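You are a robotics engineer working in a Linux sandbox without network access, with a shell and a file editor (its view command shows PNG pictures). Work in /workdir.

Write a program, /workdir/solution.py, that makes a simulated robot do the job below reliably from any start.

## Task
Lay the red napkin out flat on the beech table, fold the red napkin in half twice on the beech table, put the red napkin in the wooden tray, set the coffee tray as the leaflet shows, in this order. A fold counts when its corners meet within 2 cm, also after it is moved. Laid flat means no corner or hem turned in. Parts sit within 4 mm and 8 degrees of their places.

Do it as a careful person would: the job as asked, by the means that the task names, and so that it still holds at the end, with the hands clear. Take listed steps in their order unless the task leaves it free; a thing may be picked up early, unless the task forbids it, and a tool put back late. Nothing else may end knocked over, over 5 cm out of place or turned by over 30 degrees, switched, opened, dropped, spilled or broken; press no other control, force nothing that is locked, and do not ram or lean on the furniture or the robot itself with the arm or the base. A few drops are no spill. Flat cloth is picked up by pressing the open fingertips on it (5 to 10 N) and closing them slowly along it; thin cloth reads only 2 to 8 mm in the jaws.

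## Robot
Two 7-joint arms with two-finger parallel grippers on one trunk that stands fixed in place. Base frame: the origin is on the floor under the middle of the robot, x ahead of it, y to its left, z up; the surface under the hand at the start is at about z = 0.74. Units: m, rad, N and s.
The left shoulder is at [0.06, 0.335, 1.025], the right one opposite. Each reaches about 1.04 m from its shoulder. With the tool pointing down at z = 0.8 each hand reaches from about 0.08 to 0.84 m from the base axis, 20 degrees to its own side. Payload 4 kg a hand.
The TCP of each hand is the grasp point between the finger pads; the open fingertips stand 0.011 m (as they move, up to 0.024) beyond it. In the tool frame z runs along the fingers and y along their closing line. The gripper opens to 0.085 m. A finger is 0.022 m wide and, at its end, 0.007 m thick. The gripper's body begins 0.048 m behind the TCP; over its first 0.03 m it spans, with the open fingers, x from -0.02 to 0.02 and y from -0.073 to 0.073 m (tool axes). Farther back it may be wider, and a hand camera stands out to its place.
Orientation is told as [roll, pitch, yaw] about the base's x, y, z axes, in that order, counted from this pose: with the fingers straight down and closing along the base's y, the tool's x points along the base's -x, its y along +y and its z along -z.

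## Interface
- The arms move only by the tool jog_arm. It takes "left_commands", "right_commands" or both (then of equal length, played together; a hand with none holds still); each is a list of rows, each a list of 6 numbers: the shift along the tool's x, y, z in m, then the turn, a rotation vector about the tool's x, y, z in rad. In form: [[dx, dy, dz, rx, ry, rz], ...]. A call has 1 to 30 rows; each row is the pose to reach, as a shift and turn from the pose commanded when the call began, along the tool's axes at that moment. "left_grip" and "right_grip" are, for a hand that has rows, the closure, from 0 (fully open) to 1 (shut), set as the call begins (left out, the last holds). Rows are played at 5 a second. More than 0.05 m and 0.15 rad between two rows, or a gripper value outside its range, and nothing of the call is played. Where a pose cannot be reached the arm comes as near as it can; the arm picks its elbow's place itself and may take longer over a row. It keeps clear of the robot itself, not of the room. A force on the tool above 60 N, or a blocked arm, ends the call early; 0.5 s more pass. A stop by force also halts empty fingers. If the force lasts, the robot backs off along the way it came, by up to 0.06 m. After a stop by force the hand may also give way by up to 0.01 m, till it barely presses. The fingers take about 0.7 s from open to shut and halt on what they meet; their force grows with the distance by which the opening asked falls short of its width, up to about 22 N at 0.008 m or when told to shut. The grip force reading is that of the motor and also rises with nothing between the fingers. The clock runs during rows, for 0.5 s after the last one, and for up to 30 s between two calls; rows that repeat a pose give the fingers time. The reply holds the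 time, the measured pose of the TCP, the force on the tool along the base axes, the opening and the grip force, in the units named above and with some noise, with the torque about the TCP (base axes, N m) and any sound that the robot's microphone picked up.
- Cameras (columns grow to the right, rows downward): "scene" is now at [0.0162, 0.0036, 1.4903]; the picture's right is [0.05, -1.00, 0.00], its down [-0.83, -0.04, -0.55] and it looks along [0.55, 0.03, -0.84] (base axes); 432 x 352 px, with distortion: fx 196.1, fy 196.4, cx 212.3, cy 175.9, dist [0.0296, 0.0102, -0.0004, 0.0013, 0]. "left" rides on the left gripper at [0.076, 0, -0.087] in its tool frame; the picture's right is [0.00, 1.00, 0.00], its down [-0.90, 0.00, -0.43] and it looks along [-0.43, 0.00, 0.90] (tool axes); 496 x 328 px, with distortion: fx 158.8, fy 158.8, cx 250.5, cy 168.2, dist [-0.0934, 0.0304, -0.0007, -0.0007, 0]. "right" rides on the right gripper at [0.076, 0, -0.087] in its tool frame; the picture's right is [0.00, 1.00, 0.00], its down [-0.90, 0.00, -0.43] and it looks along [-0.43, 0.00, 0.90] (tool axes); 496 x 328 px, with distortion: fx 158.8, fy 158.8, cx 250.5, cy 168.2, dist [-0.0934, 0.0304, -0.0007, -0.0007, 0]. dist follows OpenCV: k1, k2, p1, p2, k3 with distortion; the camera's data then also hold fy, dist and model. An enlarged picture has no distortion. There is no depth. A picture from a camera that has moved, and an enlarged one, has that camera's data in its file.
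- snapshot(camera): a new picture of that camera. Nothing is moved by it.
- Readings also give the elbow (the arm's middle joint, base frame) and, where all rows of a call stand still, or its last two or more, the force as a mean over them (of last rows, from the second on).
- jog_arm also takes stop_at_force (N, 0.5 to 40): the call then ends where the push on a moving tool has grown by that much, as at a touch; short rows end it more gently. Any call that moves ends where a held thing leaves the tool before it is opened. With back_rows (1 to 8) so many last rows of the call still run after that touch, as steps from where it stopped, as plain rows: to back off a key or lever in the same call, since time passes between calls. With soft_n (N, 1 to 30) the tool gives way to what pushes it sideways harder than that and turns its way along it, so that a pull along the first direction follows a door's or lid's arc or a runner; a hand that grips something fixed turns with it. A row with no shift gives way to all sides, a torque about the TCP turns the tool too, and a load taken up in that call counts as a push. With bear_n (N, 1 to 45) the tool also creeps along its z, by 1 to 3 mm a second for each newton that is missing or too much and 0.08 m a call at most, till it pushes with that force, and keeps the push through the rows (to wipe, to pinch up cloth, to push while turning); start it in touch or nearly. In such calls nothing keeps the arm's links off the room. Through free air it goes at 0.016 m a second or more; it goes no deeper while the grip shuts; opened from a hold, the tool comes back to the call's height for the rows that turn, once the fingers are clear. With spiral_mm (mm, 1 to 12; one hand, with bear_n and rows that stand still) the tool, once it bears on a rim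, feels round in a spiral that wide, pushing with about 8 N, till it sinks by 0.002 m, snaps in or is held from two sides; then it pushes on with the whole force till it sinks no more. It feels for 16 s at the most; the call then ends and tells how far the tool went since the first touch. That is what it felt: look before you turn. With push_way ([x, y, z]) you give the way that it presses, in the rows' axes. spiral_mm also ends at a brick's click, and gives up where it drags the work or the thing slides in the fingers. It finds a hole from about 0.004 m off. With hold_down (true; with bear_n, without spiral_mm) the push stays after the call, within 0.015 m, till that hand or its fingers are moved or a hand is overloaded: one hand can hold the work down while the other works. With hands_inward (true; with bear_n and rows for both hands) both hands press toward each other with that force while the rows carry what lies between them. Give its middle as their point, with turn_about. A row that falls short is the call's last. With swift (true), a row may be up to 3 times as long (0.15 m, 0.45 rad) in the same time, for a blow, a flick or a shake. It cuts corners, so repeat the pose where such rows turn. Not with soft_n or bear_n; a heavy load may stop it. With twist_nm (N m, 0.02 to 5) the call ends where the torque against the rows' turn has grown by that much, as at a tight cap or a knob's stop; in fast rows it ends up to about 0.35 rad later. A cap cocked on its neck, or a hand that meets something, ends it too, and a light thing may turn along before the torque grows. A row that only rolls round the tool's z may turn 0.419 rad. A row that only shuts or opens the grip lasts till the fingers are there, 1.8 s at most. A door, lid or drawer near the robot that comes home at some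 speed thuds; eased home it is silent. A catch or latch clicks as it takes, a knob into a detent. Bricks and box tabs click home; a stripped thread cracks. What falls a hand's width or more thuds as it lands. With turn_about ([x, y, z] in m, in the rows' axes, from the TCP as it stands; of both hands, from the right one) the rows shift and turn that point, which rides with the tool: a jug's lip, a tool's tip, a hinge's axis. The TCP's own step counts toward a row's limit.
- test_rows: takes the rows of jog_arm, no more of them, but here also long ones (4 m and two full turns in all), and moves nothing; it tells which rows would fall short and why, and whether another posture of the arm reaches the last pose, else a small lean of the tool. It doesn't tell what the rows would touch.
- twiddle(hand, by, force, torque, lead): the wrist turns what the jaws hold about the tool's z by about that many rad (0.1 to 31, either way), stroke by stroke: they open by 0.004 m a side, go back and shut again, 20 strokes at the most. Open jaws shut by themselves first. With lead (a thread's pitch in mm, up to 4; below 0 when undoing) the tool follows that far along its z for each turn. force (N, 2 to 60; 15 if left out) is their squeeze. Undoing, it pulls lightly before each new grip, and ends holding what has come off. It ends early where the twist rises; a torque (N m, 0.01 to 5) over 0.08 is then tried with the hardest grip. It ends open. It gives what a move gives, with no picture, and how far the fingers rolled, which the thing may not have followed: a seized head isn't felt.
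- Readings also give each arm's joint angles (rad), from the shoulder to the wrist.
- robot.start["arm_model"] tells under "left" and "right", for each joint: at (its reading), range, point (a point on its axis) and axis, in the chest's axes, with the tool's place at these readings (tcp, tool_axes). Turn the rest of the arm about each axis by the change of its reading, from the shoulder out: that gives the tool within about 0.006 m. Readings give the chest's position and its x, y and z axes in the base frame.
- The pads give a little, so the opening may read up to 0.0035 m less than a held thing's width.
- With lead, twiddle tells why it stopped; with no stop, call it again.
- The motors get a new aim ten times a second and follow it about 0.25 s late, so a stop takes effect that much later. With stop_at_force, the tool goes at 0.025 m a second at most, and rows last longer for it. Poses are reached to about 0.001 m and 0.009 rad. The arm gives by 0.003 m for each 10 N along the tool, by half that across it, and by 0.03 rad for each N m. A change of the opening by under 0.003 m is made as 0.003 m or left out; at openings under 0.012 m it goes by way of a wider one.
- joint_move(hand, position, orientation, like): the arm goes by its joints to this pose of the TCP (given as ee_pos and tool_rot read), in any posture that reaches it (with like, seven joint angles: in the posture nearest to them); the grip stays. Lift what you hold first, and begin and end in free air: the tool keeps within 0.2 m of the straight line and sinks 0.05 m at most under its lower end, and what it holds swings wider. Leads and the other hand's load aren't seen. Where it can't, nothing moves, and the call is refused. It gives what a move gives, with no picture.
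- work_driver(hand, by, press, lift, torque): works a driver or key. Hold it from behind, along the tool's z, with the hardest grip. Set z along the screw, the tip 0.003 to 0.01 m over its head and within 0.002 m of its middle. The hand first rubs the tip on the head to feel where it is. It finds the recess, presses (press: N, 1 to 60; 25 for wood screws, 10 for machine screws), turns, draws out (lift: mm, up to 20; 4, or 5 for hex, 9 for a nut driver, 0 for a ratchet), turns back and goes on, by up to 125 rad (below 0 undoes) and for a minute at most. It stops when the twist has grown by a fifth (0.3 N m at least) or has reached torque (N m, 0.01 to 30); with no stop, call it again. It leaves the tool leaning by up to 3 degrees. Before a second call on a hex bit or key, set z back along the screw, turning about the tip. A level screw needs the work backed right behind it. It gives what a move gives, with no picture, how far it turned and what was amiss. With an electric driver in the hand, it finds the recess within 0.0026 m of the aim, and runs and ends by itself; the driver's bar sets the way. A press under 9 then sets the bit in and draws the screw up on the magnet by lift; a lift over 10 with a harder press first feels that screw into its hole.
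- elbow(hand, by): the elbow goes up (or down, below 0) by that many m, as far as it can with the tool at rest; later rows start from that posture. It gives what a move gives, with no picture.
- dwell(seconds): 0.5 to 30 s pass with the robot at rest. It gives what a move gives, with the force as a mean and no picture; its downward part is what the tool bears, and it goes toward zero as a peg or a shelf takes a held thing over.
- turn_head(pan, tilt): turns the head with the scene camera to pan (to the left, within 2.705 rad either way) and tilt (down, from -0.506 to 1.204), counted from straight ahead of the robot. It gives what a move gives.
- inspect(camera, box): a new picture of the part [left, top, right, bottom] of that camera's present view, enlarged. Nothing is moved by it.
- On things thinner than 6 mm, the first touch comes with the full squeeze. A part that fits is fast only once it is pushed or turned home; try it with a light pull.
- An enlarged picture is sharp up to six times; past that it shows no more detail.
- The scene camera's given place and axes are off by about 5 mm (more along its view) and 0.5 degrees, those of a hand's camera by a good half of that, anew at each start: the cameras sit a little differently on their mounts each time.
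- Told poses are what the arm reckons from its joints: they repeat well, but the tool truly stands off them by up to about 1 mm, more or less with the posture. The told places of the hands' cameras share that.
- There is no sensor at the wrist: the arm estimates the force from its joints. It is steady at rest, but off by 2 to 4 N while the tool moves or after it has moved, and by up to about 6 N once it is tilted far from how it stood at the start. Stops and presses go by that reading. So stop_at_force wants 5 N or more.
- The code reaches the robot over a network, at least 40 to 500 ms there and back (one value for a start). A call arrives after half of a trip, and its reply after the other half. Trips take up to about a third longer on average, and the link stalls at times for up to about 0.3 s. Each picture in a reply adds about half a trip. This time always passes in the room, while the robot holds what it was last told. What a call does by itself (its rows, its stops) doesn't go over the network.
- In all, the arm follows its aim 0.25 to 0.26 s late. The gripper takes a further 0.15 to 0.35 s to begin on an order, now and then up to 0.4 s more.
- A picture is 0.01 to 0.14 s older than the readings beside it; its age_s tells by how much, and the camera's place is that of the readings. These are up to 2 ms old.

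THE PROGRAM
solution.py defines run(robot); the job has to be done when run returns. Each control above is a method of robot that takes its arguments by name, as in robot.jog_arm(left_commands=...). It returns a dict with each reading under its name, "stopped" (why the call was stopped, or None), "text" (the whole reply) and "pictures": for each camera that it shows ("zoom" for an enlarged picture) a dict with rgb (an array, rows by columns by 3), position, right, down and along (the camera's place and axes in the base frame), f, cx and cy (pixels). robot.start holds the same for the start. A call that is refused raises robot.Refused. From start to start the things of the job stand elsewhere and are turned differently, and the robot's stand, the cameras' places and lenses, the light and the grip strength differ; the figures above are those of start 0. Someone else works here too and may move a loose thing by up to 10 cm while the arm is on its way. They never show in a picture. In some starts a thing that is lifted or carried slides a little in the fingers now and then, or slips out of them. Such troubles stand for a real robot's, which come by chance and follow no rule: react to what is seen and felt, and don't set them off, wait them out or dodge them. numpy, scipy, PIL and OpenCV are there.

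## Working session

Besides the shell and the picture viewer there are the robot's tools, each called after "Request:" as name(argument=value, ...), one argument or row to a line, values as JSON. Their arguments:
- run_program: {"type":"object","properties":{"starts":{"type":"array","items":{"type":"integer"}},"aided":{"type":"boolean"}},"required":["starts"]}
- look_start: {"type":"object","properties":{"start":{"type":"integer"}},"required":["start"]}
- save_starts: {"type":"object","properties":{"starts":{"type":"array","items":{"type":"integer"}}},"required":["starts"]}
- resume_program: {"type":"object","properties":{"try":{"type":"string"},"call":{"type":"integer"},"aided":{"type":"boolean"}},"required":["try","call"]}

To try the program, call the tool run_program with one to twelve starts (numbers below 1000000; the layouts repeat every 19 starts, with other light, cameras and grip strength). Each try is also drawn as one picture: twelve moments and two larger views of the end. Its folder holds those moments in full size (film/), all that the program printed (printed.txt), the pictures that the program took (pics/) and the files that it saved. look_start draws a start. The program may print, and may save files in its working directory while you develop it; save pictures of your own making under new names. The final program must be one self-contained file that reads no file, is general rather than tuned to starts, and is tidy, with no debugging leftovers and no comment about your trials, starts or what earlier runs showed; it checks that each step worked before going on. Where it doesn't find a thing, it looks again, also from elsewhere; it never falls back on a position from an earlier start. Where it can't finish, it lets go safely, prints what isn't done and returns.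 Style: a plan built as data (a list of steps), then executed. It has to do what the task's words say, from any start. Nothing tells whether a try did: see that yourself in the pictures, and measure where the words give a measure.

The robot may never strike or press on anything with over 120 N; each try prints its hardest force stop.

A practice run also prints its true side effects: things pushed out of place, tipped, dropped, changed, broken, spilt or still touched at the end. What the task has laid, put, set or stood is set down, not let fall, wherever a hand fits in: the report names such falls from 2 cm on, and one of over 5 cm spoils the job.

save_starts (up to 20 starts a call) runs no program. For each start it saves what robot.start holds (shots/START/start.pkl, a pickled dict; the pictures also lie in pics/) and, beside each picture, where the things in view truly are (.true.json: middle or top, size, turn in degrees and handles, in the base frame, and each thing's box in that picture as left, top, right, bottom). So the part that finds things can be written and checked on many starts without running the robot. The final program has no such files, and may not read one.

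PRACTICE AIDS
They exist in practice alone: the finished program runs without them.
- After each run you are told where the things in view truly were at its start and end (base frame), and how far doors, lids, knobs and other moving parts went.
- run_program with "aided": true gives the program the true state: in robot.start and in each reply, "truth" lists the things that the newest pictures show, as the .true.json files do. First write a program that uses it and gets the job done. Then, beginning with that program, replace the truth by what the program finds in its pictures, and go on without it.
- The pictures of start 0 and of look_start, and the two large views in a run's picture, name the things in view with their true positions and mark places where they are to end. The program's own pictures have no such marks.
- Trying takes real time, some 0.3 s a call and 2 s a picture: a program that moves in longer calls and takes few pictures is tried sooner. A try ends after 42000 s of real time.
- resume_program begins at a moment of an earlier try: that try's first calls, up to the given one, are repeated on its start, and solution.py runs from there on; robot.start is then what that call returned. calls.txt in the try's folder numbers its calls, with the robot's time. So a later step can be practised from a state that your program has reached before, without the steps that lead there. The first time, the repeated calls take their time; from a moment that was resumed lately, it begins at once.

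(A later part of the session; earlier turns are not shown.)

```bash
cd /workdir; cat src/30_clothvis.py src/35_job.py src/40_handling.py
```

```text
# ---------------------------------------------------------------- seeing the napkin

NAPKIN = 0.295
CHECK_PERIOD = 0.03425
STRIPE_WIDTH = 0.0145
FIRST_STRIPE = (0.006, 0.020)   # from a hem to the middle of its first red stripe: two hems of each kind


def stripes(distance, first):
    off = np.abs(wrap(distance - first, CHECK_PERIOD))
    return np.clip((STRIPE_WIDTH / 2 - off) / 0.004 + 0.5, 0, 1)


def gingham(across, along):
    """Redness of the check pattern where these two stripe profiles cross."""
    return (0.17 * np.add.outer(across, along) + 0.34 * np.outer(across, along)).astype(np.float32)


class Corner:
    """A true corner of the napkin, lying open on the table."""

    def __init__(self, xy, legs, kinds, score, index):
        self.xy, self.legs, self.score, self.index = xy, legs, score, index
        self.parity = sum(kinds) % 2    # neighbouring corners differ in this


class Cloth:
    """The napkin's outline in a top view, with the hems and corners that its pattern confirms."""

    def __init__(self, view, allowed):
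        self.view = view
        usable = view.seen & allowed
        tint = view.yellow - 0.2 * view.red
        wood = (tint > np.percentile(tint[usable], 90) - 0.13) & usable
        wood_tint, wood_red = np.median(tint[wood]), np.median(view.red[wood])
        bright = view.rgb[..., 0] > 0.3 * np.median(view.rgb[..., 0][wood])
        checks = (view.red > wood_red + 0.4) & (tint < wood_tint - 0.1) & bright & usable
        mask = (tint < wood_tint - 0.125) & (view.red > wood_red - 0.55) & bright & usable
        mask = ndimage.binary_opening(mask | checks, np.ones((3, 3)))
        labels, count = ndimage.label(mask)
        votes = np.bincount(labels[checks], minlength=count + 1)
        votes[0] = 0
        self.found = votes.max() * view.step ** 2 > 4e-5
        if not self.found:
            return
        self.mask = ndimage.binary_fill_holes(labels == votes.argmax())
        self.area = self.mask.sum() * view.step ** 2
        self.middle = view.xy[self.mask].mean(axis=0)
        self.redness = (1 - np.exp(-view.red)).astype(np.float32)
        self._trace_outline(usable)
        self.hem = self._hem_scores() > 0.72
        self.corners = self._find_corners()

    def _trace_outline(self, usable):
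        """Outline points 1 mm apart, counterclockwise, with their inward normals."""
        contours = cv2.findContours(self.mask.astype(np.uint8), cv2.RETR_EXTERNAL, cv2.CHAIN_APPROX_NONE)[0]
        points = self.view.place(max(contours, key=len)[:, 0])
        points = ndimage.gaussian_filter1d(points, 1.0, axis=0, mode="wrap")
        if cv2.contourArea(points.astype(np.float32), True) < 0:
            points = points[::-1]
        points = np.vstack([points, points[:1]])
        run = np.concatenate([[0], np.cumsum(length(np.diff(points, axis=0)))])
        even = np.arange(0, run[-1], 0.001)
        self.outline = np.stack([np.interp(even, run, points[:, k]) for k in (0, 1)], axis=1)
        tangent = ndimage.gaussian_filter1d(self.outline, 6, axis=0, order=1, mode="wrap")
        self.normal = turned(tangent / length(tangent)[:, None], np.pi / 2)
        self.cut = self.view.at(ndimage.binary_erosion(usable, iterations=3), self.outline) < 0.5

    def _hem_scores(self):
        """For each outline point, how well the pattern beside it fits a hem rather than a fold."""
        depth, along = np.arange(2, 31) * 0.001, np.arange(-18, 19) * 0.001
        strip = self.view.at(self.redness, self.outline[:, None] + self.normal[:, None] * depth[:, None])
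        strip = np.pad(strip, ((18, 18), (0, 0)), mode="wrap")
        scores = [cv2.matchTemplate(strip, gingham(stripes(along, phase), stripes(depth, first)),
                                    cv2.TM_CCOEFF_NORMED)[:, 0]
                  for first in FIRST_STRIPE for phase in np.arange(16) * CHECK_PERIOD / 16]
        return np.where(self.cut, 0, np.max(scores, axis=0))

    def _find_corners(self):
        outline, count = self.outline, len(self.outline)
        ahead, behind = np.roll(outline, -15, axis=0) - outline, np.roll(outline, 15, axis=0) - outline
        angle = (np.arctan2(behind[:, 1], behind[:, 0]) - np.arctan2(ahead[:, 1], ahead[:, 0])) % (2 * np.pi)
        sharpest = (angle == ndimage.minimum_filter1d(angle, 21, mode="wrap")) & (angle < 2.2) & ~self.cut
        depth = np.arange(2, 36) * 0.001
        corners = []
        for index in np.flatnonzero(sharpest):
            legs = []
            for sense in (1, -1):
                points = outline[(index + sense * np.arange(4, 28)) % count]
                axis = np.linalg.svd(points - points.mean(axis=0), full_matrices=False)[2][0]
                legs.append((points.mean(axis=0), axis * np.sign(axis @ (points[-1] - points[0]))))
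            (a, u), (b, v) = legs
            if abs(u @ v) > 0.55:
                continue
            xy = a + u * np.linalg.solve(np.column_stack([u, -v]), b - a)[0]
            if length(xy - outline[index]) > 0.006:
                continue
            patch = self.view.at(self.redness, xy + depth[:, None, None] * u + depth[None, :, None] * v)
            score, kinds = max(
                (correlation(patch, gingham(stripes(depth, FIRST_STRIPE[i]), stripes(depth, FIRST_STRIPE[j]))), (i, j))
                for i in (0, 1) for j in (0, 1))
            if score > 0.72:
                corners.append(Corner(xy, (u, v), kinds, score, index))
        return corners

    def hem_runs(self):
        """Stretches of the outline that are one hem, as (first index, number of points)."""
        count = len(self.outline)
        hem = ndimage.minimum_filter1d(ndimage.maximum_filter1d(self.hem, 25, mode="wrap"), 25, mode="wrap")
        for corner in self.corners:
            hem[(corner.index + np.arange(-30, 31)) % count] = True
        bend = np.sum(np.roll(self.normal, 9, axis=0) * np.roll(self.normal, -9, axis=0), axis=1)
        for corner in self.corners:
            bend[(corner.index + np.arange(-22, 23)) % count] = 1
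        hem &= bend > 0.8
        hem[[corner.index for corner in self.corners]] = False
        starts = np.flatnonzero(hem & ~np.roll(hem, 1))
        return [(int(first), int(np.argmin(np.roll(hem, -first)))) for first in starts]

    def weave_at(self, xy):
        """The heading of the checks about these places, to within a quarter turn."""
        down, right = np.gradient(cv2.GaussianBlur(self.redness, (0, 0), 1.5))
        slope = down + 1j * right
        votes = slope ** 4 / (np.abs(slope) ** 2 + 1e-9) * ndimage.binary_erosion(self.mask, iterations=4)
        real, imaginary = (self.view.at(cv2.GaussianBlur(part, (0, 0), 12), xy) for part in (votes.real, votes.imag))
        return np.arctan2(imaginary, real) / 4

    def quadrangle(self):
        """The outline's four outermost points: far left, near left, near right and far right."""
        yaw = wrap(np.radians(cv2.minAreaRect((1000 * self.outline).astype(np.float32))[2]), np.pi / 2)
        return self.outline[np.argmax(self.outline @ unit(yaw + np.pi / 4 + np.pi / 2 * np.arange(4)), axis=0)]

    def sides(self):
        """The lengths of the quadrangle's left, near, right and far sides."""
        corners = self.quadrangle()
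        return length(np.roll(corners, -1, axis=0) - corners)

    def bulge(self):
        """How far the outline strays from the quadrangle."""
        polygon = (1000 * self.quadrangle()).astype(np.float32)
        return max(abs(cv2.pointPolygonTest(polygon, point, True)) for point in (1000 * self.outline[::4]).tolist()) / 1000

    def edge_towards(self, xy, way):
        """Where a line from this place in this direction leaves the cloth."""
        ahead, aside = turned(self.outline - xy, -heading(way)).T
        return xy + way * ahead[np.abs(aside) < max(0.01, 2 * np.abs(aside).min())].max()

    def _features(self):
        silhouette = cv2.GaussianBlur(self.mask.astype(np.float32), (0, 0), 2)
        return np.dstack([silhouette, 1.2 * self.redness, self.view.yellow]).astype(np.float32)

    def shift_to(self, other, xy):
        """How far the part about this place lies elsewhere in another picture, and how alike the two are."""
        offsets = -np.moveaxis(np.mgrid[-40:41, -40:41], 0, -1) * other.view.step
        likeness = cv2.matchTemplate(other._features(), self.view.at(self._features(), xy + offsets), cv2.TM_CCOEFF_NORMED)
        shifts = other.view.xy[40:-40, 40:-40] - xy
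        best = np.unravel_index(np.argmax(likeness - 2 * (length(shifts) > CHECK_PERIOD / 2)), likeness.shape)
        return shifts[best], float(likeness[best])


# ---------------------------------------------------------------- getting ready, and the wooden tray

HOVER_Z = 0.87
RIM_MIDDLE = 0.1165      # from the wooden tray's centre
STRIP_WIDTH = 0.50       # the free strip wanted for spreading the napkin


class Job:
    """The robot and what it knows of the table."""

    def __init__(self, robot):
        self.rig = Rig(robot)
        self.room = None
        self.tray_shift = np.zeros(2)    # how far the robot itself has slid the wooden tray
        self.misses = 0                  # pinches in a row that did not get the napkin
        self.chance = np.random.default_rng(0)
        self.parts = {}
        self.parts_set = []

    def park(self, right_y, left_y):
        """Raise both hands and take them to the sides of the scene camera's view."""
        rig, paths = self.rig, {}
        for hand, y in (("left", left_y), ("right", right_y)):
            tool = rig.aim[hand]
            paths[hand] = [pose(tool[:2], max(tool[2], 0.92), tool[5]), pose((0.42, y), 1.02, SIDE[hand] * np.pi / 2)]
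        rig.dash(paths)
        for hand in HANDS:
            if rig.wound_up(hand):
                rig.repose(hand, shifted(rig.aim[hand], 0.04))

    def park_left_hand(self):
        tool = self.rig.aim["left"]
        if tool[1] < 0.3 or tool[2] < 0.95:
            self.rig.dash({"left": [shifted(tool, max(0.92 - tool[2], 0)), pose((0.42, 0.40), 1.02, np.pi / 2)]})

    def park_beside_strip(self):
        right, left = self.room.free_sides()
        self.park(min(right - 0.06, -0.28), max(left + 0.06, 0.28))

    def strip_middle(self):
        """The y at which the napkin is laid out."""
        right, left = self.room.free_sides()
        return float(np.clip(0.0, right + 0.21, max(left - 0.21, right + 0.21)))


def survey(job):
    """Bring the arms into their usual posture and find the things on the table."""
    rig = job.rig
    for hand in HANDS:
        if np.abs(np.subtract(rig.reply[hand + "_joint angles"], POSTURE[hand])).max() > 1.5:
            rig.repose(hand, pose((0.45, 0.27 * SIDE[hand]), 1.05, 0.0))
    rig.level_head()
    rig.dash({"left": pose((0.42, 0.40), 1.08, np.pi / 2), "right": pose((0.42, -0.45), 1.08, -np.pi / 2)})
    for hand in HANDS:
        rig.gauge_by_fingers(hand)
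    scene = rig.snapshot("scene")
    job.room = room = Room(scene)
    from_afar = room.things["wooden tray"]
    near = look_at_wooden_tray(job)
    offset = near.centre - from_afar.centre
    if length(offset) < 0.035:
        room.things["wooden tray"] = from_afar
        room.shift(offset)
        rig.camera_error["scene"][:3] = scene.axes @ at_height(offset, 0.0)
    room.things["wooden tray"] = near


def look_at_wooden_tray(job):
    for height in (1.06, 1.11):
        job.rig.dash({"left": pose(job.room.things["wooden tray"].centre + (0, 0.06), height, np.pi / 2)})
        if job.room.find_again("wooden tray", job.rig.snapshot("left")):
            return job.room.things["wooden tray"]
    raise StepFailed("the wooden tray is not to be seen")


def slide_wooden_tray(job, shift):
    """Take the tray by the middle of its left rim and slide it, till it has been slid by this much in all."""
    rig, room = job.rig, job.room
    for _ in range(6):
        tray = room.things["wooden tray"]
        if length(shift - job.tray_shift) < 0.012:
            return
        outward = np.pi / 2 + wrap(tray.yaw, np.pi / 2)
        grip = pose(tray.centre + RIM_MIDDLE * unit(outward), 0.776, outward + np.pi / 2)
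        rig.dash({"left": shifted(grip, 0.25)}, {"left": 0.045})
        if not room.find_again("wooden tray", rig.snapshot("left")):
            look_at_wooden_tray(job)
        if length(room.things["wooden tray"].centre - tray.centre) > 0.012:
            continue
        rig.move({"left": shifted(grip, 0.03)}, rest=1)
        if rig.move({"left": grip}, speed=0.025, stop_at_force=8):
            rig.stay(["left"], gap=0.0)
            if 0.002 < rig.gap("left") < 0.02:
                rig.move({"left": shifted(grip, xy=shift - job.tray_shift)}, speed=0.15, rest=1)
                way = rig.aim["left"][:2] - grip[:2]
                job.tray_shift += way
                room.things["wooden tray"] = Box(tray.centre + way, tray.yaw, tray.size)
            rig.stay(["left"], gap=0.04)
        rig.move({"left": shifted(rig.aim["left"], 0.08)}, go_on=True)
        look_at_wooden_tray(job)
    raise StepFailed("the wooden tray would not slide")


def make_room(job):
    """Slide the wooden tray aside, as far as spreading the napkin needs."""
    room = job.room
    right, left = room.free_sides()
    way = min(STRIP_WIDTH - (left - right), room.left - 0.01 - room.things["wooden tray"].corners()[:, 1].max())
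    if way > 0.03:
        slide_wooden_tray(job, job.tray_shift + (0, way))


def return_wooden_tray(job):
    slide_wooden_tray(job, np.zeros(2))


# ---------------------------------------------------------------- handling the napkin

SHUT_TIP = fingertip(0.0)
HELD_GAP = 0.001         # the jaws read less than this when they are empty
RIDGE_INSET = 0.016      # from a hem to a pinch whose ridge runs away from that hem
RIDGE_OFFSET = 0.0255    # from a hem to a pinch whose ridge runs along that hem

# Discs that cover a hand seen from above: how far ahead of the TCP, how far aside, and the radius.
HAND_DISCS = np.array([(0, 0, 0.055), (-0.075, 0, 0.035), (0, 0.05, 0.022), (0, -0.05, 0.022)])


class Pinch:
    """A place to take the napkin by, and the heading of the ridge that the jaws raise there."""

    def __init__(self, spot, ridge, opening, lean=(0.0, 0.0)):
        self.spot, self.ridge, self.opening, self.lean = spot, ridge, opening, lean

    def tool(self, hand, height):
        """The pose with the open fingertips this high over the place."""
        z = TABLE_Z + height + fingertip(self.opening) - SHUT_TIP
        return within_reach(hand, fingertips_at(self.spot, z, self.ridge, self.lean))


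def fingertips_at(xy, z, yaw, lean=(0.0, 0.0)):
    """The pose that brings the shut fingertips here, with the hand leaning over by this vector of angles."""
    ahead, aside = turned(lean, -yaw)
    tool = pose(xy, z, yaw, ahead, -aside)
    tool[:3] -= SHUT_TIP * axes_of(tool)[:, 2]
    return tool


def within_reach(hand, tool):
    """The pose, leaned about its fingertips if the arm's reach asks for it."""
    leaned = leaned_into_reach(hand, tool)
    leaned[:3] += SHUT_TIP * (axes_of(tool)[:, 2] - axes_of(leaned)[:, 2])
    leaned[2] += 0.011 * abs(leaned[4] - tool[4])
    return leaned


def hand_discs(tool):
    return tool[:2] + turned(HAND_DISCS[:, :2], tool[5])


def awkwardness(room, hand, tool):
    """How ill a pose near the table suits an arm, and how near it comes to the leaflet."""
    x, y = hand_discs(tool).T
    return (3 * (not yaw_allowed(hand, tool)) + 60 * beyond_reach(hand, tool) + abs(tool[4])
            + 60 * max((x + HAND_DISCS[:, 2] - room.back(y)).max() - 0.015, 0))


def crowding(first, second):
    """By how much the two hands or their wrists would overlap."""
    radii = HAND_DISCS[:, 2]
    overlap = radii[:, None] + radii - length(hand_discs(first)[:, None] - hand_discs(second))
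    return max(overlap.max(), 0.125 - length(wrist_of(first) - wrist_of(second)), 0)


def see_cloth(job, picture, low, high, in_tray=False):
    room, view = job.room, TopView(picture, low, high)
    allowed = room.on_table(view.xy, 0.002) & (room.clearance(view.xy, "wooden tray" if in_tray else None) > 0.004)
    return Cloth(view, allowed & (view.xy[..., 0] < room.back(view.xy[..., 1]) - 0.006))


def look_at_napkin(job):
    """The napkin as the scene camera shows it, with the hands out of the way."""
    room = job.room
    job.park_beside_strip()
    right, left = room.free_sides()
    for margin in (0.02, 0.3):
        low = (room.front - 0.01, right - margin)
        high = (max(room.back(right), room.back(left)), left + margin)
        picture = job.rig.enlarge("scene", at_height([low, high, (low[0], high[1]), (high[0], low[1])], TABLE_Z))
        cloth = see_cloth(job, picture, low, high, in_tray=margin > 0.1)
        if cloth.found and cloth.area > 0.005:
            return cloth
    raise StepFailed("the napkin is not to be seen")


def follow(job, waypoints, **options):
    """Lead the hands through these sets of poses, also if the cloth leaves one of them on the way."""
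    return job.rig.move({hand: [tools[hand] for tools in waypoints] for hand in waypoints[0]}, go_on=True, **options)


def holding(job, hands):
    return [hand for hand in hands if job.rig.gap(hand) > HELD_GAP]


def approach(job, cloth, pinches):
    """Hover over the pinches and correct them by the hands' own cameras. Tells whether the napkin is still there."""
    rig = job.rig
    hover = {hand: pinch.tool(hand, 0.105) for hand, pinch in pinches.items()}
    rig.dash({hand: [pose(0.7 * rig.aim[hand][:2] + 0.3 * tool[:2], 0.97, tool[5]), shifted(tool, 0.03), tool]
              for hand, tool in hover.items()}, {hand: pinch.opening for hand, pinch in pinches.items()})
    for hand, pinch in pinches.items():
        if length(rig.aim[hand][:3] - hover[hand][:3]) > 0.01:
            return False
        near = see_cloth(job, rig.snapshot(hand), pinch.spot - 0.11, pinch.spot + 0.11, in_tray=True)
        shift, likeness = cloth.shift_to(near, pinch.spot) if near.found else (0.0, 0.0)
        if likeness > 0.55:
            pinch.spot = pinch.spot + shift
        elif job.misses < 2:
            return False
    return True


def slack_for(pinches):
    """How far each hand goes toward the other before closing, so that the jaws need not stretch the cloth."""
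    if len(pinches) == 1:
        return dict.fromkeys(pinches, np.zeros(2))
    line = direction(pinches["left"].spot - pinches["right"].spot)
    return {hand: -SIDE[hand] * line * pinch.opening / 2 * abs(line @ unit(pinch.ridge + np.pi / 2))
            for hand, pinch in pinches.items()}


def press_and_close(job, pinches, force):
    rig, slack = job.rig, slack_for(pinches)
    rig.move({hand: pinch.tool(hand, 0.005) for hand, pinch in pinches.items()}, speed=0.14)
    rig.move({hand: [rig.aim[hand]] * 3 + [shifted(rig.aim[hand], xy=slack[hand])] for hand in pinches},
             speed=0.04, bear_n=force)
    rig.stay(pinches, gap=0.0, rows=4, bear_n=force)


def take(job, cloth, pinches, force=7):
    """Pinch the napkin at these places. Tells whether every hand holds it; if not, none is left on it."""
    if approach(job, cloth, pinches):
        press_and_close(job, pinches, force)
        if len(holding(job, pinches)) == len(pinches):
            job.misses = 0
            return True
        let_go(job, {hand: pinch.opening for hand, pinch in pinches.items()},
               {hand: -slack for hand, slack in slack_for(pinches).items()})
    job.misses += 1
    return False


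def let_go(job, openings, sweeps):
    """Open the fingers while they rest on the cloth and sweep it, which smooths the pinched ridge out again."""
    rig = job.rig
    rig.stay(openings, rows=2, bear_n=4)
    rig.move({hand: shifted(rig.aim[hand], xy=sweeps[hand]) for hand in openings}, openings,
             speed=0.04, rest=2, go_on=True, bear_n=4)
    rig.move({hand: shifted(rig.aim[hand], 0.06) for hand in openings}, speed=0.15, go_on=True)
```

```bash
cd /workdir; cat src/42_flatten.py src/45_fold.py
```

```text
# ---------------------------------------------------------------- laying the napkin flat

HANG_Z = 1.075           # of the fingertips, with the napkin hanging clear of the table
SPREADS = 20


class Hold(Pinch):
    """A pinch on the outline, with what is known of the place: the hems it lies on and the corner it is."""

    def __init__(self, spot, ridge, opening, worth, hems=(), corner=None):
        super().__init__(spot, ridge, opening)
        self.worth, self.hems, self.corner = worth, set(hems) - {-1}, corner

    def with_yaw(self, yaw):
        hold = copy.copy(self)
        hold.ridge = yaw
        return hold


def holds_on(job, cloth):
    """The places at which the napkin can be taken. Each miss makes the jaws open wider."""
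    room, outline, normal, count = job.room, cloth.outline, cloth.normal, len(cloth.outline)
    wider = 0.008 * min(job.misses, 2)
    hem_at = np.full(count, -1)
    for number, (first, size) in enumerate(cloth.hem_runs()):
        hem_at[(first + np.arange(size)) % count] = number if size > 30 else -1
    holds = [Hold(corner.xy + RIDGE_INSET * along + (RIDGE_OFFSET + wider / 2) * across, heading(along), 0.04 + wider,
                  2 * corner.score - 0.7, hem_at[[corner.index - 5, (corner.index + 5) % count]], corner)
             for corner in cloth.corners for along, across in (corner.legs, corner.legs[::-1])]
    inward = np.roll(outline, 22, axis=0) + np.roll(outline, -22, axis=0) - 2 * outline
    sharpness = np.sum(inward * normal, axis=1) / 0.044
    tips = (sharpness == ndimage.maximum_filter1d(sharpness, 25, mode="wrap")) & (sharpness > 0.4)
    inward = inward * (sharpness > 0)[:, None] + 0.01 * normal
    spots = outline + 0.025 * inward / length(inward)[:, None]
    weave = cloth.weave_at(spots)
    for i in np.flatnonzero((tips | (np.arange(count) % 14 == 0)) & ~cloth.cut):
        if any(length(corner.xy - outline[i]) < 0.04 for corner in cloth.corners):
            continue
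        if hem_at[i] >= 0 and sharpness[i] < 0.2:
            holds.append(Hold(outline[i] + RIDGE_INSET * normal[i], heading(normal[i]), 0.05 + wider, 0.45, [hem_at[i]]))
        else:
            holds += [Hold(spots[i], weave[i] + quarter, 0.05 + wider, 0.7 * sharpness[i] * tips[i])
                      for quarter in (0, np.pi / 2)]

    def free(hold):
        fingers = hold.spot + np.outer((1, -1), unit(hold.ridge + np.pi / 2)) * (hold.opening / 2 + 0.004)
        off_rim = np.abs(room.things["wooden tray"].outside_by(fingers) + 0.005).min() > 0.02
        return (room.on_table(fingers, 0.008).all() and room.clearance(fingers, but="wooden tray").min() > 0.02
                and off_rim and cloth.view.at(cloth.mask, hold.spot) > 0.5)

    return [hold for hold in holds if free(hold)]


def share_a_hem(first, second):
    """Whether two holds are neighbouring corners."""
    return bool(first.corner and second.corner and first.corner.parity != second.corner.parity
                and min(first.corner.score, second.corner.score) > 0.77 and length(first.spot - second.spot) < 0.30)


def promise(first, second):
    """How well the napkin is likely to open when it hangs from these two holds."""
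    line = first.spot - second.spot
    span, worth = length(line), first.worth + second.worth
    if span < 0.15:
        return -np.inf
    worth += sum(0.4 * abs(unit(hold.ridge) @ line) / span for hold in (first, second) if hold.corner)
    if share_a_hem(first, second):
        return worth + 3
    if first.hems & second.hems:
        return worth + 1 + 3 * span
    return worth - 8 * max(span - 0.24, 0) - 2 * bool(first.corner and second.corner)


class Spread:
    """One go at spreading the napkin: lift it, pull it taut between the hands, and draw it over the table."""

    def __init__(self, job, holds):
        self.job, self.y = job, job.strip_middle()
        room = job.room
        self.far = min(room.back(self.y + 0.17), room.back(self.y - 0.17))
        self.turn, self.way, self.span, self.widest = 0.0, 1, 0.0, 0.0
        self.by_corners = len(holds) == 2 and share_a_hem(*holds.values())
        if len(holds) == 2:
            line = holds["left"].spot - holds["right"].spot
            self.turn = wrap(np.pi / 2 - heading(line))
            self.span = length(line) - sum(length(slack) for slack in slack_for(holds).values())
            self.widest = 0.35
        if self.by_corners:
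            self.way = 1 if sum(turned(sum(hold.corner.legs), self.turn)[0] for hold in holds.values()) < 0 else -1
            self.widest = NAPKIN - sum(RIDGE_INSET if abs(unit(hold.ridge) @ direction(line)) > 0.707
                                       else RIDGE_OFFSET + hold.opening / 2 for hold in holds.values())
        self.end = min(self.far - 0.03, room.front + 0.35) - 0.06 if self.way > 0 else room.front + 0.085
        choices = [self._wrist_choices(hand, hold) for hand, hold in holds.items()]
        self.cost, best = min(((self._cost(choice), choice) for choice in itertools.product(*choices)),
                              key=lambda option: option[0])
        self.holds = {hand: hold for hand, (_, hold, _) in zip(holds, best)}
        self.last_yaws = {hand: yaw for hand, (_, _, yaw) in zip(holds, best)}

    def _wrist_choices(self, hand, hold):
        """The best ways to turn a wrist: what each costs, the hold with its yaw, and the yaw at the end."""
        room, choices = self.job.room, []
        middle = middle_yaw(hand, hold.spot)
        nearest = middle + wrap(hold.ridge - middle, np.pi)
        for yaw in (nearest, nearest - np.sign(nearest - middle) * np.pi):
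            first = awkwardness(room, hand, hold.with_yaw(yaw).tool(hand, 0.0))
            for quarters in (np.floor, np.ceil):
                last_yaw = quarters((yaw + self.turn) / (np.pi / 2)) * np.pi / 2
                last = fingertips_at((self.end, self.y + SIDE[hand] * self.span / 2), TABLE_Z, last_yaw)
                twist = abs(last_yaw - yaw - self.turn) * (1.5 if self.by_corners else 0.25)
                cost = first + awkwardness(room, hand, within_reach(hand, last)) + twist
                choices.append((cost + 0.02 * abs(SIDE[hand] * yaw - 1.6), hold.with_yaw(yaw), last_yaw))
        return choices

    def _cost(self, choice):
        cost = sum(part[0] for part in choice)
        if len(choice) == 1:
            return cost
        holds = {hand: hold for hand, (_, hold, _) in zip(HANDS, choice)}
        slack, parked = slack_for(holds), self.job.rig.aim
        down = [shifted(hold.tool(hand, 0.0), xy=slack[hand]) for hand, hold in holds.items()]
        pairs = [down, [shifted(tool, xy=0.2 * (parked[hand][:2] - tool[:2])) for hand, tool in zip(HANDS, down)],
                 [pose((0, SIDE[hand] * self.span / 2), 1, yaw) for hand, (_, _, yaw) in zip(HANDS, choice)]]
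        return (cost + 100 * max(crowding(*pair) for pair in pairs) + 4 * max(abs(self.turn) - 1.65, 0)
                + 0.08 * abs(self.turn) + 0.3 * (self.way < 0))

    def _poses(self, hands, middle, z, span, part=1.0):
        """The hands about this middle, with this part of their turn done."""
        line = unit(np.pi / 2 - (1 - part) * self.turn)
        yaws = {hand: (1 - part) * self.holds[hand].ridge + part * self.last_yaws[hand] for hand in hands}
        return {hand: within_reach(hand, fingertips_at(middle + SIDE[hand] * line * span / 2, z, yaws[hand]))
                for hand in hands}

    def _tips(self, hands):
        rig = self.job.rig
        tips = np.array([(rig.aim[hand][:3] + SHUT_TIP * axes_of(rig.aim[hand])[:, 2])[:2] for hand in hands])
        return tips.mean(axis=0), length(tips[0] - tips[-1])

    def run(self, cloth):
        job, rig, front = self.job, self.job.rig, self.job.room.front
        if not take(job, cloth, self.holds):
            return
        hands = list(self.holds)
        start, span = self._tips(hands)
        above = np.array([front + 0.03 if self.way > 0 else min(self.end + 0.27, self.far - 0.03), self.y])
        follow(job, [self._poses(hands, start + part * (above - start), z, span, part)
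                     for part, z in ((0, 0.80), (0.25, 0.90), (0.5, 0.98), (0.75, 1.04), (1, HANG_Z))])
        if len(holding(job, hands)) == 2 and self.widest > span + 0.004:
            taut = not rig.move(self._poses(hands, above, HANG_Z, self.widest), stop_at_force=5)
            span = self._tips(hands)[1] - 0.01 * taut
        held = holding(job, hands)
        if len(held) == 1 < len(hands):
            other, = set(hands) - set(held)
            rig.dash({other: pose((0.42, 0.38 * SIDE[other]), 1.08, rig.aim[other][5])})
            hands, span = held, 0.0
        if held:
            self._lay(hands, span, above[0])

    def _lay(self, hands, span, start):
        """Lay the napkin down behind the hands: drawn over the table's front edge, or lowered toward the robot."""
        front, end, way = self.job.room.front, self.end, self.way
        if way > 0:
            path = [(front - 0.025, 1.035), (front - 0.025, 0.915), (front + 0.11, 0.80)]
        else:
            path = [(start + part * (end - start), z) for part, z in ((0, 1.035), (0.2, 0.985), (0.5, 0.90), (0.8, 0.815))]
        path += [(end + 0.008 * way, 0.772), (end, TABLE_Z + 0.004)]
        follow(self.job, [self._poses(hands, np.array([x, self.y]), z, span) for x, z in path], speed=0.18)
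        sweeps = {}
        for hand in hands:
            outward, across = np.array([way, SIDE[hand] * (span > 0)]), unit(self.last_yaws[hand] + np.pi / 2)
            sweeps[hand] = outward * (0.015, 0.004) + across * (across @ outward) * self.holds[hand].opening / 2
        let_go(self.job, {hand: self.holds[hand].opening + 0.004 for hand in hands}, sweeps)


def plan_spread(job, cloth, one_handed):
    """The most promising way to lift the napkin that also suits the arms."""
    holds = holds_on(job, cloth)
    if not holds:
        raise StepFailed("no part of the napkin lies free")
    for hold in holds:
        hold.worth += job.chance.normal(0, 0.06 + 0.15 * job.misses)
    pairs = [(promise(*pair), pair) for pair in itertools.combinations(holds, 2) if not one_handed]
    best, best_value = None, -1.0
    for value, pair in sorted(pairs, key=lambda option: -option[0])[:60]:
        for left, right in (pair, pair[::-1]):
            if value > best_value and left.spot[1] > right.spot[1] - 0.06:
                spread = Spread(job, {"left": left, "right": right})
                if value - spread.cost > best_value and spread.cost < 1.5:
                    best, best_value = spread, value - spread.cost
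    if best:
        return best
    singles = sorted(holds, key=lambda hold: -hold.worth - 4 * length(hold.spot - cloth.middle))[:6]
    spreads = [(hold, Spread(job, {hand: hold})) for hold in singles for hand in HANDS]
    return min(spreads, key=lambda option: option[1].cost + 0.1 * singles.index(option[0]))[1]


def smooth_out(job, cloth):
    """Stroke the corners outward with the shut fingertips, two opposite ones at a time."""
    rig, corners = job.rig, cloth.quadrangle()
    for left, right in (corners[[0, 2]], corners[[1, 3]]):
        line = direction(left - right)
        spots = {"left": left - 0.026 * line, "right": right + 0.026 * line}
        above, down = ({hand: within_reach(hand, fingertips_at(spot, z, SIDE[hand] * np.pi / 2))
                        for hand, spot in spots.items()} for z in (0.80, TABLE_Z + 0.005))
        rig.dash(above, dict.fromkeys(HANDS, 0.0))
        rig.move(down, speed=0.12)
        stroke = np.clip((NAPKIN * np.sqrt(2) - length(left - right)) / 2, 0, 0.02) + 0.006
        rig.move({hand: [rig.aim[hand]] * 3 + [shifted(rig.aim[hand], xy=SIDE[hand] * stroke * line)] for hand in HANDS},
                 speed=0.04, rest=1, bear_n=4)
        rig.move({hand: shifted(rig.aim[hand], 0.06) for hand in HANDS}, speed=0.15)


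def lies_flat(cloth, slack=0.0):
    """Whether the outline is the whole square, with no corner or hem turned in."""
    return (cloth.area > (0.965 - 3 * slack) * NAPKIN ** 2 and cloth.sides().min() > 0.278 - slack
            and cloth.bulge() < 0.012 + slack / 2 and cloth.hem.mean() > 0.8)


def flatten(job):
    """Spread the napkin again and again, each time by the best places that show, till it lies flat."""
    smoothed, areas = 0, []
    for _ in range(SPREADS):
        cloth = look_at_napkin(job)
        if lies_flat(cloth, 0.004 * smoothed) and (len(cloth.corners) == 4 or not smoothed):
            return
        if len(cloth.corners) == 4 and lies_flat(cloth, 0.03) and smoothed < 2:
            smooth_out(job, cloth)
            smoothed += 1
            continue
        areas += [cloth.area] * (not job.misses)
        stuck = len(areas) > 3 and max(areas[-3:]) < 0.5 * NAPKIN ** 2
        spread = plan_spread(job, cloth, one_handed=stuck or job.misses > 3)
        if len(spread.holds) == 1:
            areas.clear()
        spread.run(cloth)
        smoothed = 0
    raise StepFailed("the napkin would not lie flat")


# ---------------------------------------------------------------- folding the napkin and putting it away

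FORWARD = np.array([1.0, 0.0])
FOLD_TRIES = 4


def is_rectangle(cloth, size, slack):
    """Whether the outline is a rectangle of this depth and width."""
    return np.abs(cloth.sides() - np.tile(size, 2)).max() < slack and cloth.bulge() < slack


def axes_across(cloth):
    """The middle of a rectangular outline, and the directions forward and to the left along its sides."""
    far_left, near_left, near_right, far_right = corners = cloth.quadrangle()
    leftward = direction(far_left + near_left - near_right - far_right)
    return corners.mean(axis=0), turned(leftward, -np.pi / 2), leftward


def slip_off(job, hands, way, reach):
    """Open the leaning fingers a little and draw them off the crease that they have laid down."""
    rig = job.rig
    rig.stay(hands, gap=0.02, rows=2)
    rig.move({hand: [shifted(rig.aim[hand], 0.0, way * reach), shifted(rig.aim[hand], 0.07, way * (reach + 0.015))]
              for hand in hands}, speed=0.1, go_on=True)


def fold_once(job):
    """Lift the napkin by the middles of its side hems, so that it hangs folded, and draw it onto the table."""
    front, y = job.room.front, job.strip_middle()
    for _ in range(FOLD_TRIES):
        cloth = look_at_napkin(job)
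        if not is_rectangle(cloth, (NAPKIN, NAPKIN), 0.035):
            break
        corners = cloth.quadrangle()
        middles = {"left": corners[:2].mean(axis=0), "right": corners[2:].mean(axis=0)}
        line = direction(middles["left"] - middles["right"])
        pinches = {hand: Pinch(cloth.edge_towards(middle, SIDE[hand] * line) - SIDE[hand] * RIDGE_INSET * line,
                               heading(line) - np.pi * (hand == "right"), 0.042 + 0.004 * job.misses)
                   for hand, middle in middles.items()}
        if not take(job, cloth, pinches):
            continue
        span = length(pinches["left"].spot - pinches["right"].spot)
        path = [{hand: fingertips_at(pinch.spot, 0.92, pinch.ridge) for hand, pinch in pinches.items()}]
        path += [{hand: fingertips_at((front + x, y + SIDE[hand] * span / 2), z, SIDE[hand] * np.pi / 2, 0.5 * FORWARD)
                  for hand in HANDS} for x, z in ((-0.03, 0.92), (-0.03, 0.81), (0.06, 0.77), (0.21, 0.751))]
        follow(job, path, speed=0.15, rest=1)
        slip_off(job, HANDS, FORWARD, 0.03)
        if is_rectangle(look_at_napkin(job), (NAPKIN / 2, NAPKIN), 0.02):
            return
        break
    raise StepFailed("the first fold is not true")


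def fold_again(job):
    """Lift the folded strip by the middles of its long edges, and lay it down toward the left."""
    for _ in range(FOLD_TRIES):
        cloth = look_at_napkin(job)
        if not is_rectangle(cloth, (NAPKIN / 2, NAPKIN), 0.025):
            break
        middle, forward, leftward = axes_across(cloth)
        near, far = cloth.edge_towards(middle, -forward), cloth.edge_towards(middle, forward)
        pinches = {"left": Pinch(far - 0.017 * forward, heading(forward) + np.pi, FOLD2[0], 0.05 * forward),
                   "right": Pinch(near + FOLD2[1] * forward, heading(forward), FOLD2[0], -0.05 * forward)}
        if not take(job, cloth, pinches, force=FOLD2[2]):
            continue
        top, last = 0.93 - FOLD2[0] / 2, min(0.055, 0.085 - middle[1])

        def poses(along, z, lean):
            return {hand: fingertips_at(pinch.spot + along * leftward, z, pinch.ridge, pinch.lean + lean * leftward)
                    for hand, pinch in pinches.items()}

        follow(job, [poses(0, top, 0)], speed=0.15, rest=1)
        follow(job, [poses(last - 0.225, top, 0.4)], speed=0.15, rest=2)
        follow(job, [poses(last + along, z, 0.4) for along, z in
                     ((-0.205, top - 0.028), (-0.095, top - 0.068), (-0.035, 0.79), (0, 0.755))], speed=0.12, rest=1)
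        slip_off(job, HANDS, leftward, 0.045)
        if is_rectangle(look_at_napkin(job), (NAPKIN / 2, NAPKIN / 2), 0.045):
            return
        break
    raise StepFailed("the second fold is not true")


def scoop_up(job):
    """Take the folded napkin by the middle of its far crease. Returns that crease's outward direction.

    One finger holds the layers down while the other, on the table, pushes them all up against it.
    """
    rig = job.rig
    for _ in range(FOLD_TRIES):
        cloth = look_at_napkin(job)
        middle, forward, leftward = axes_across(cloth)
        pinch = Pinch(cloth.edge_towards(middle, forward) - 0.021 * forward, heading(leftward), 0.06, 0.09 * forward)
        if approach(job, cloth, {"left": pinch}):
            rig.move({"left": pinch.tool("left", 0.007)}, speed=0.12)
            rig.stay(["left"], rows=4, bear_n=7)
            for gap in (0.045, 0.03, 0.015, 0.0):
                rig.move({"left": shifted(rig.aim["left"], xy=-0.0075 * forward)}, {"left": gap}, speed=0.02, bear_n=7)
            if holding(job, ["left"]):
                job.misses = 0
                return forward
            let_go(job, {"left": 0.054}, {"left": 0.027 * forward})
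        job.misses += 1
    raise StepFailed("the folded napkin could not be picked up")


def move_folded(job, find_place):
    """Lift the folded napkin, which lets its layers hang true, and lay it down at a place."""
    rig = job.rig
    forward = scoop_up(job)
    spot, yaw = rig.aim["left"][:2].copy(), rig.aim["left"][5]
    follow(job, [{"left": fingertips_at(spot - back * forward, z, yaw)} for back, z in ((0.03, 0.82), (0.06, 0.905))],
           speed=0.15, rest=1)
    centre, way, floor = find_place()
    yaw += wrap(heading(way) - heading(forward))
    follow(job, [{"left": within_reach("left", fingertips_at(centre + along * way, z, yaw))} for along, z in
                 ((-0.16, 0.905), (-0.15, 0.85), (-0.08, 0.815), (-0.02, 0.785), (0.025, floor + 0.007))],
           speed=0.12, spin=0.5, rest=1)
    rig.stay(["left"], rows=2, bear_n=4)
    for gap in (0.018, 0.036, 0.054):
        rig.move({"left": shifted(rig.aim["left"], xy=0.009 * way)}, {"left": gap}, speed=0.025, go_on=True, bear_n=4)
    rig.move({"left": shifted(rig.aim["left"], 0.1)}, speed=0.12, go_on=True)


def square_up(job):
    move_folded(job, lambda: (np.array([job.room.front + 0.17, job.strip_middle()]), FORWARD, TABLE_Z))
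    look_at_napkin(job)


def put_away(job):
    def in_wooden_tray():
        tray = job.room.things["wooden tray"]
        return tray.centre, unit(np.pi / 2 + wrap(tray.yaw, np.pi / 2)), TABLE_Z + 0.005

    look_at_wooden_tray(job)
    move_folded(job, in_wooden_tray)
```

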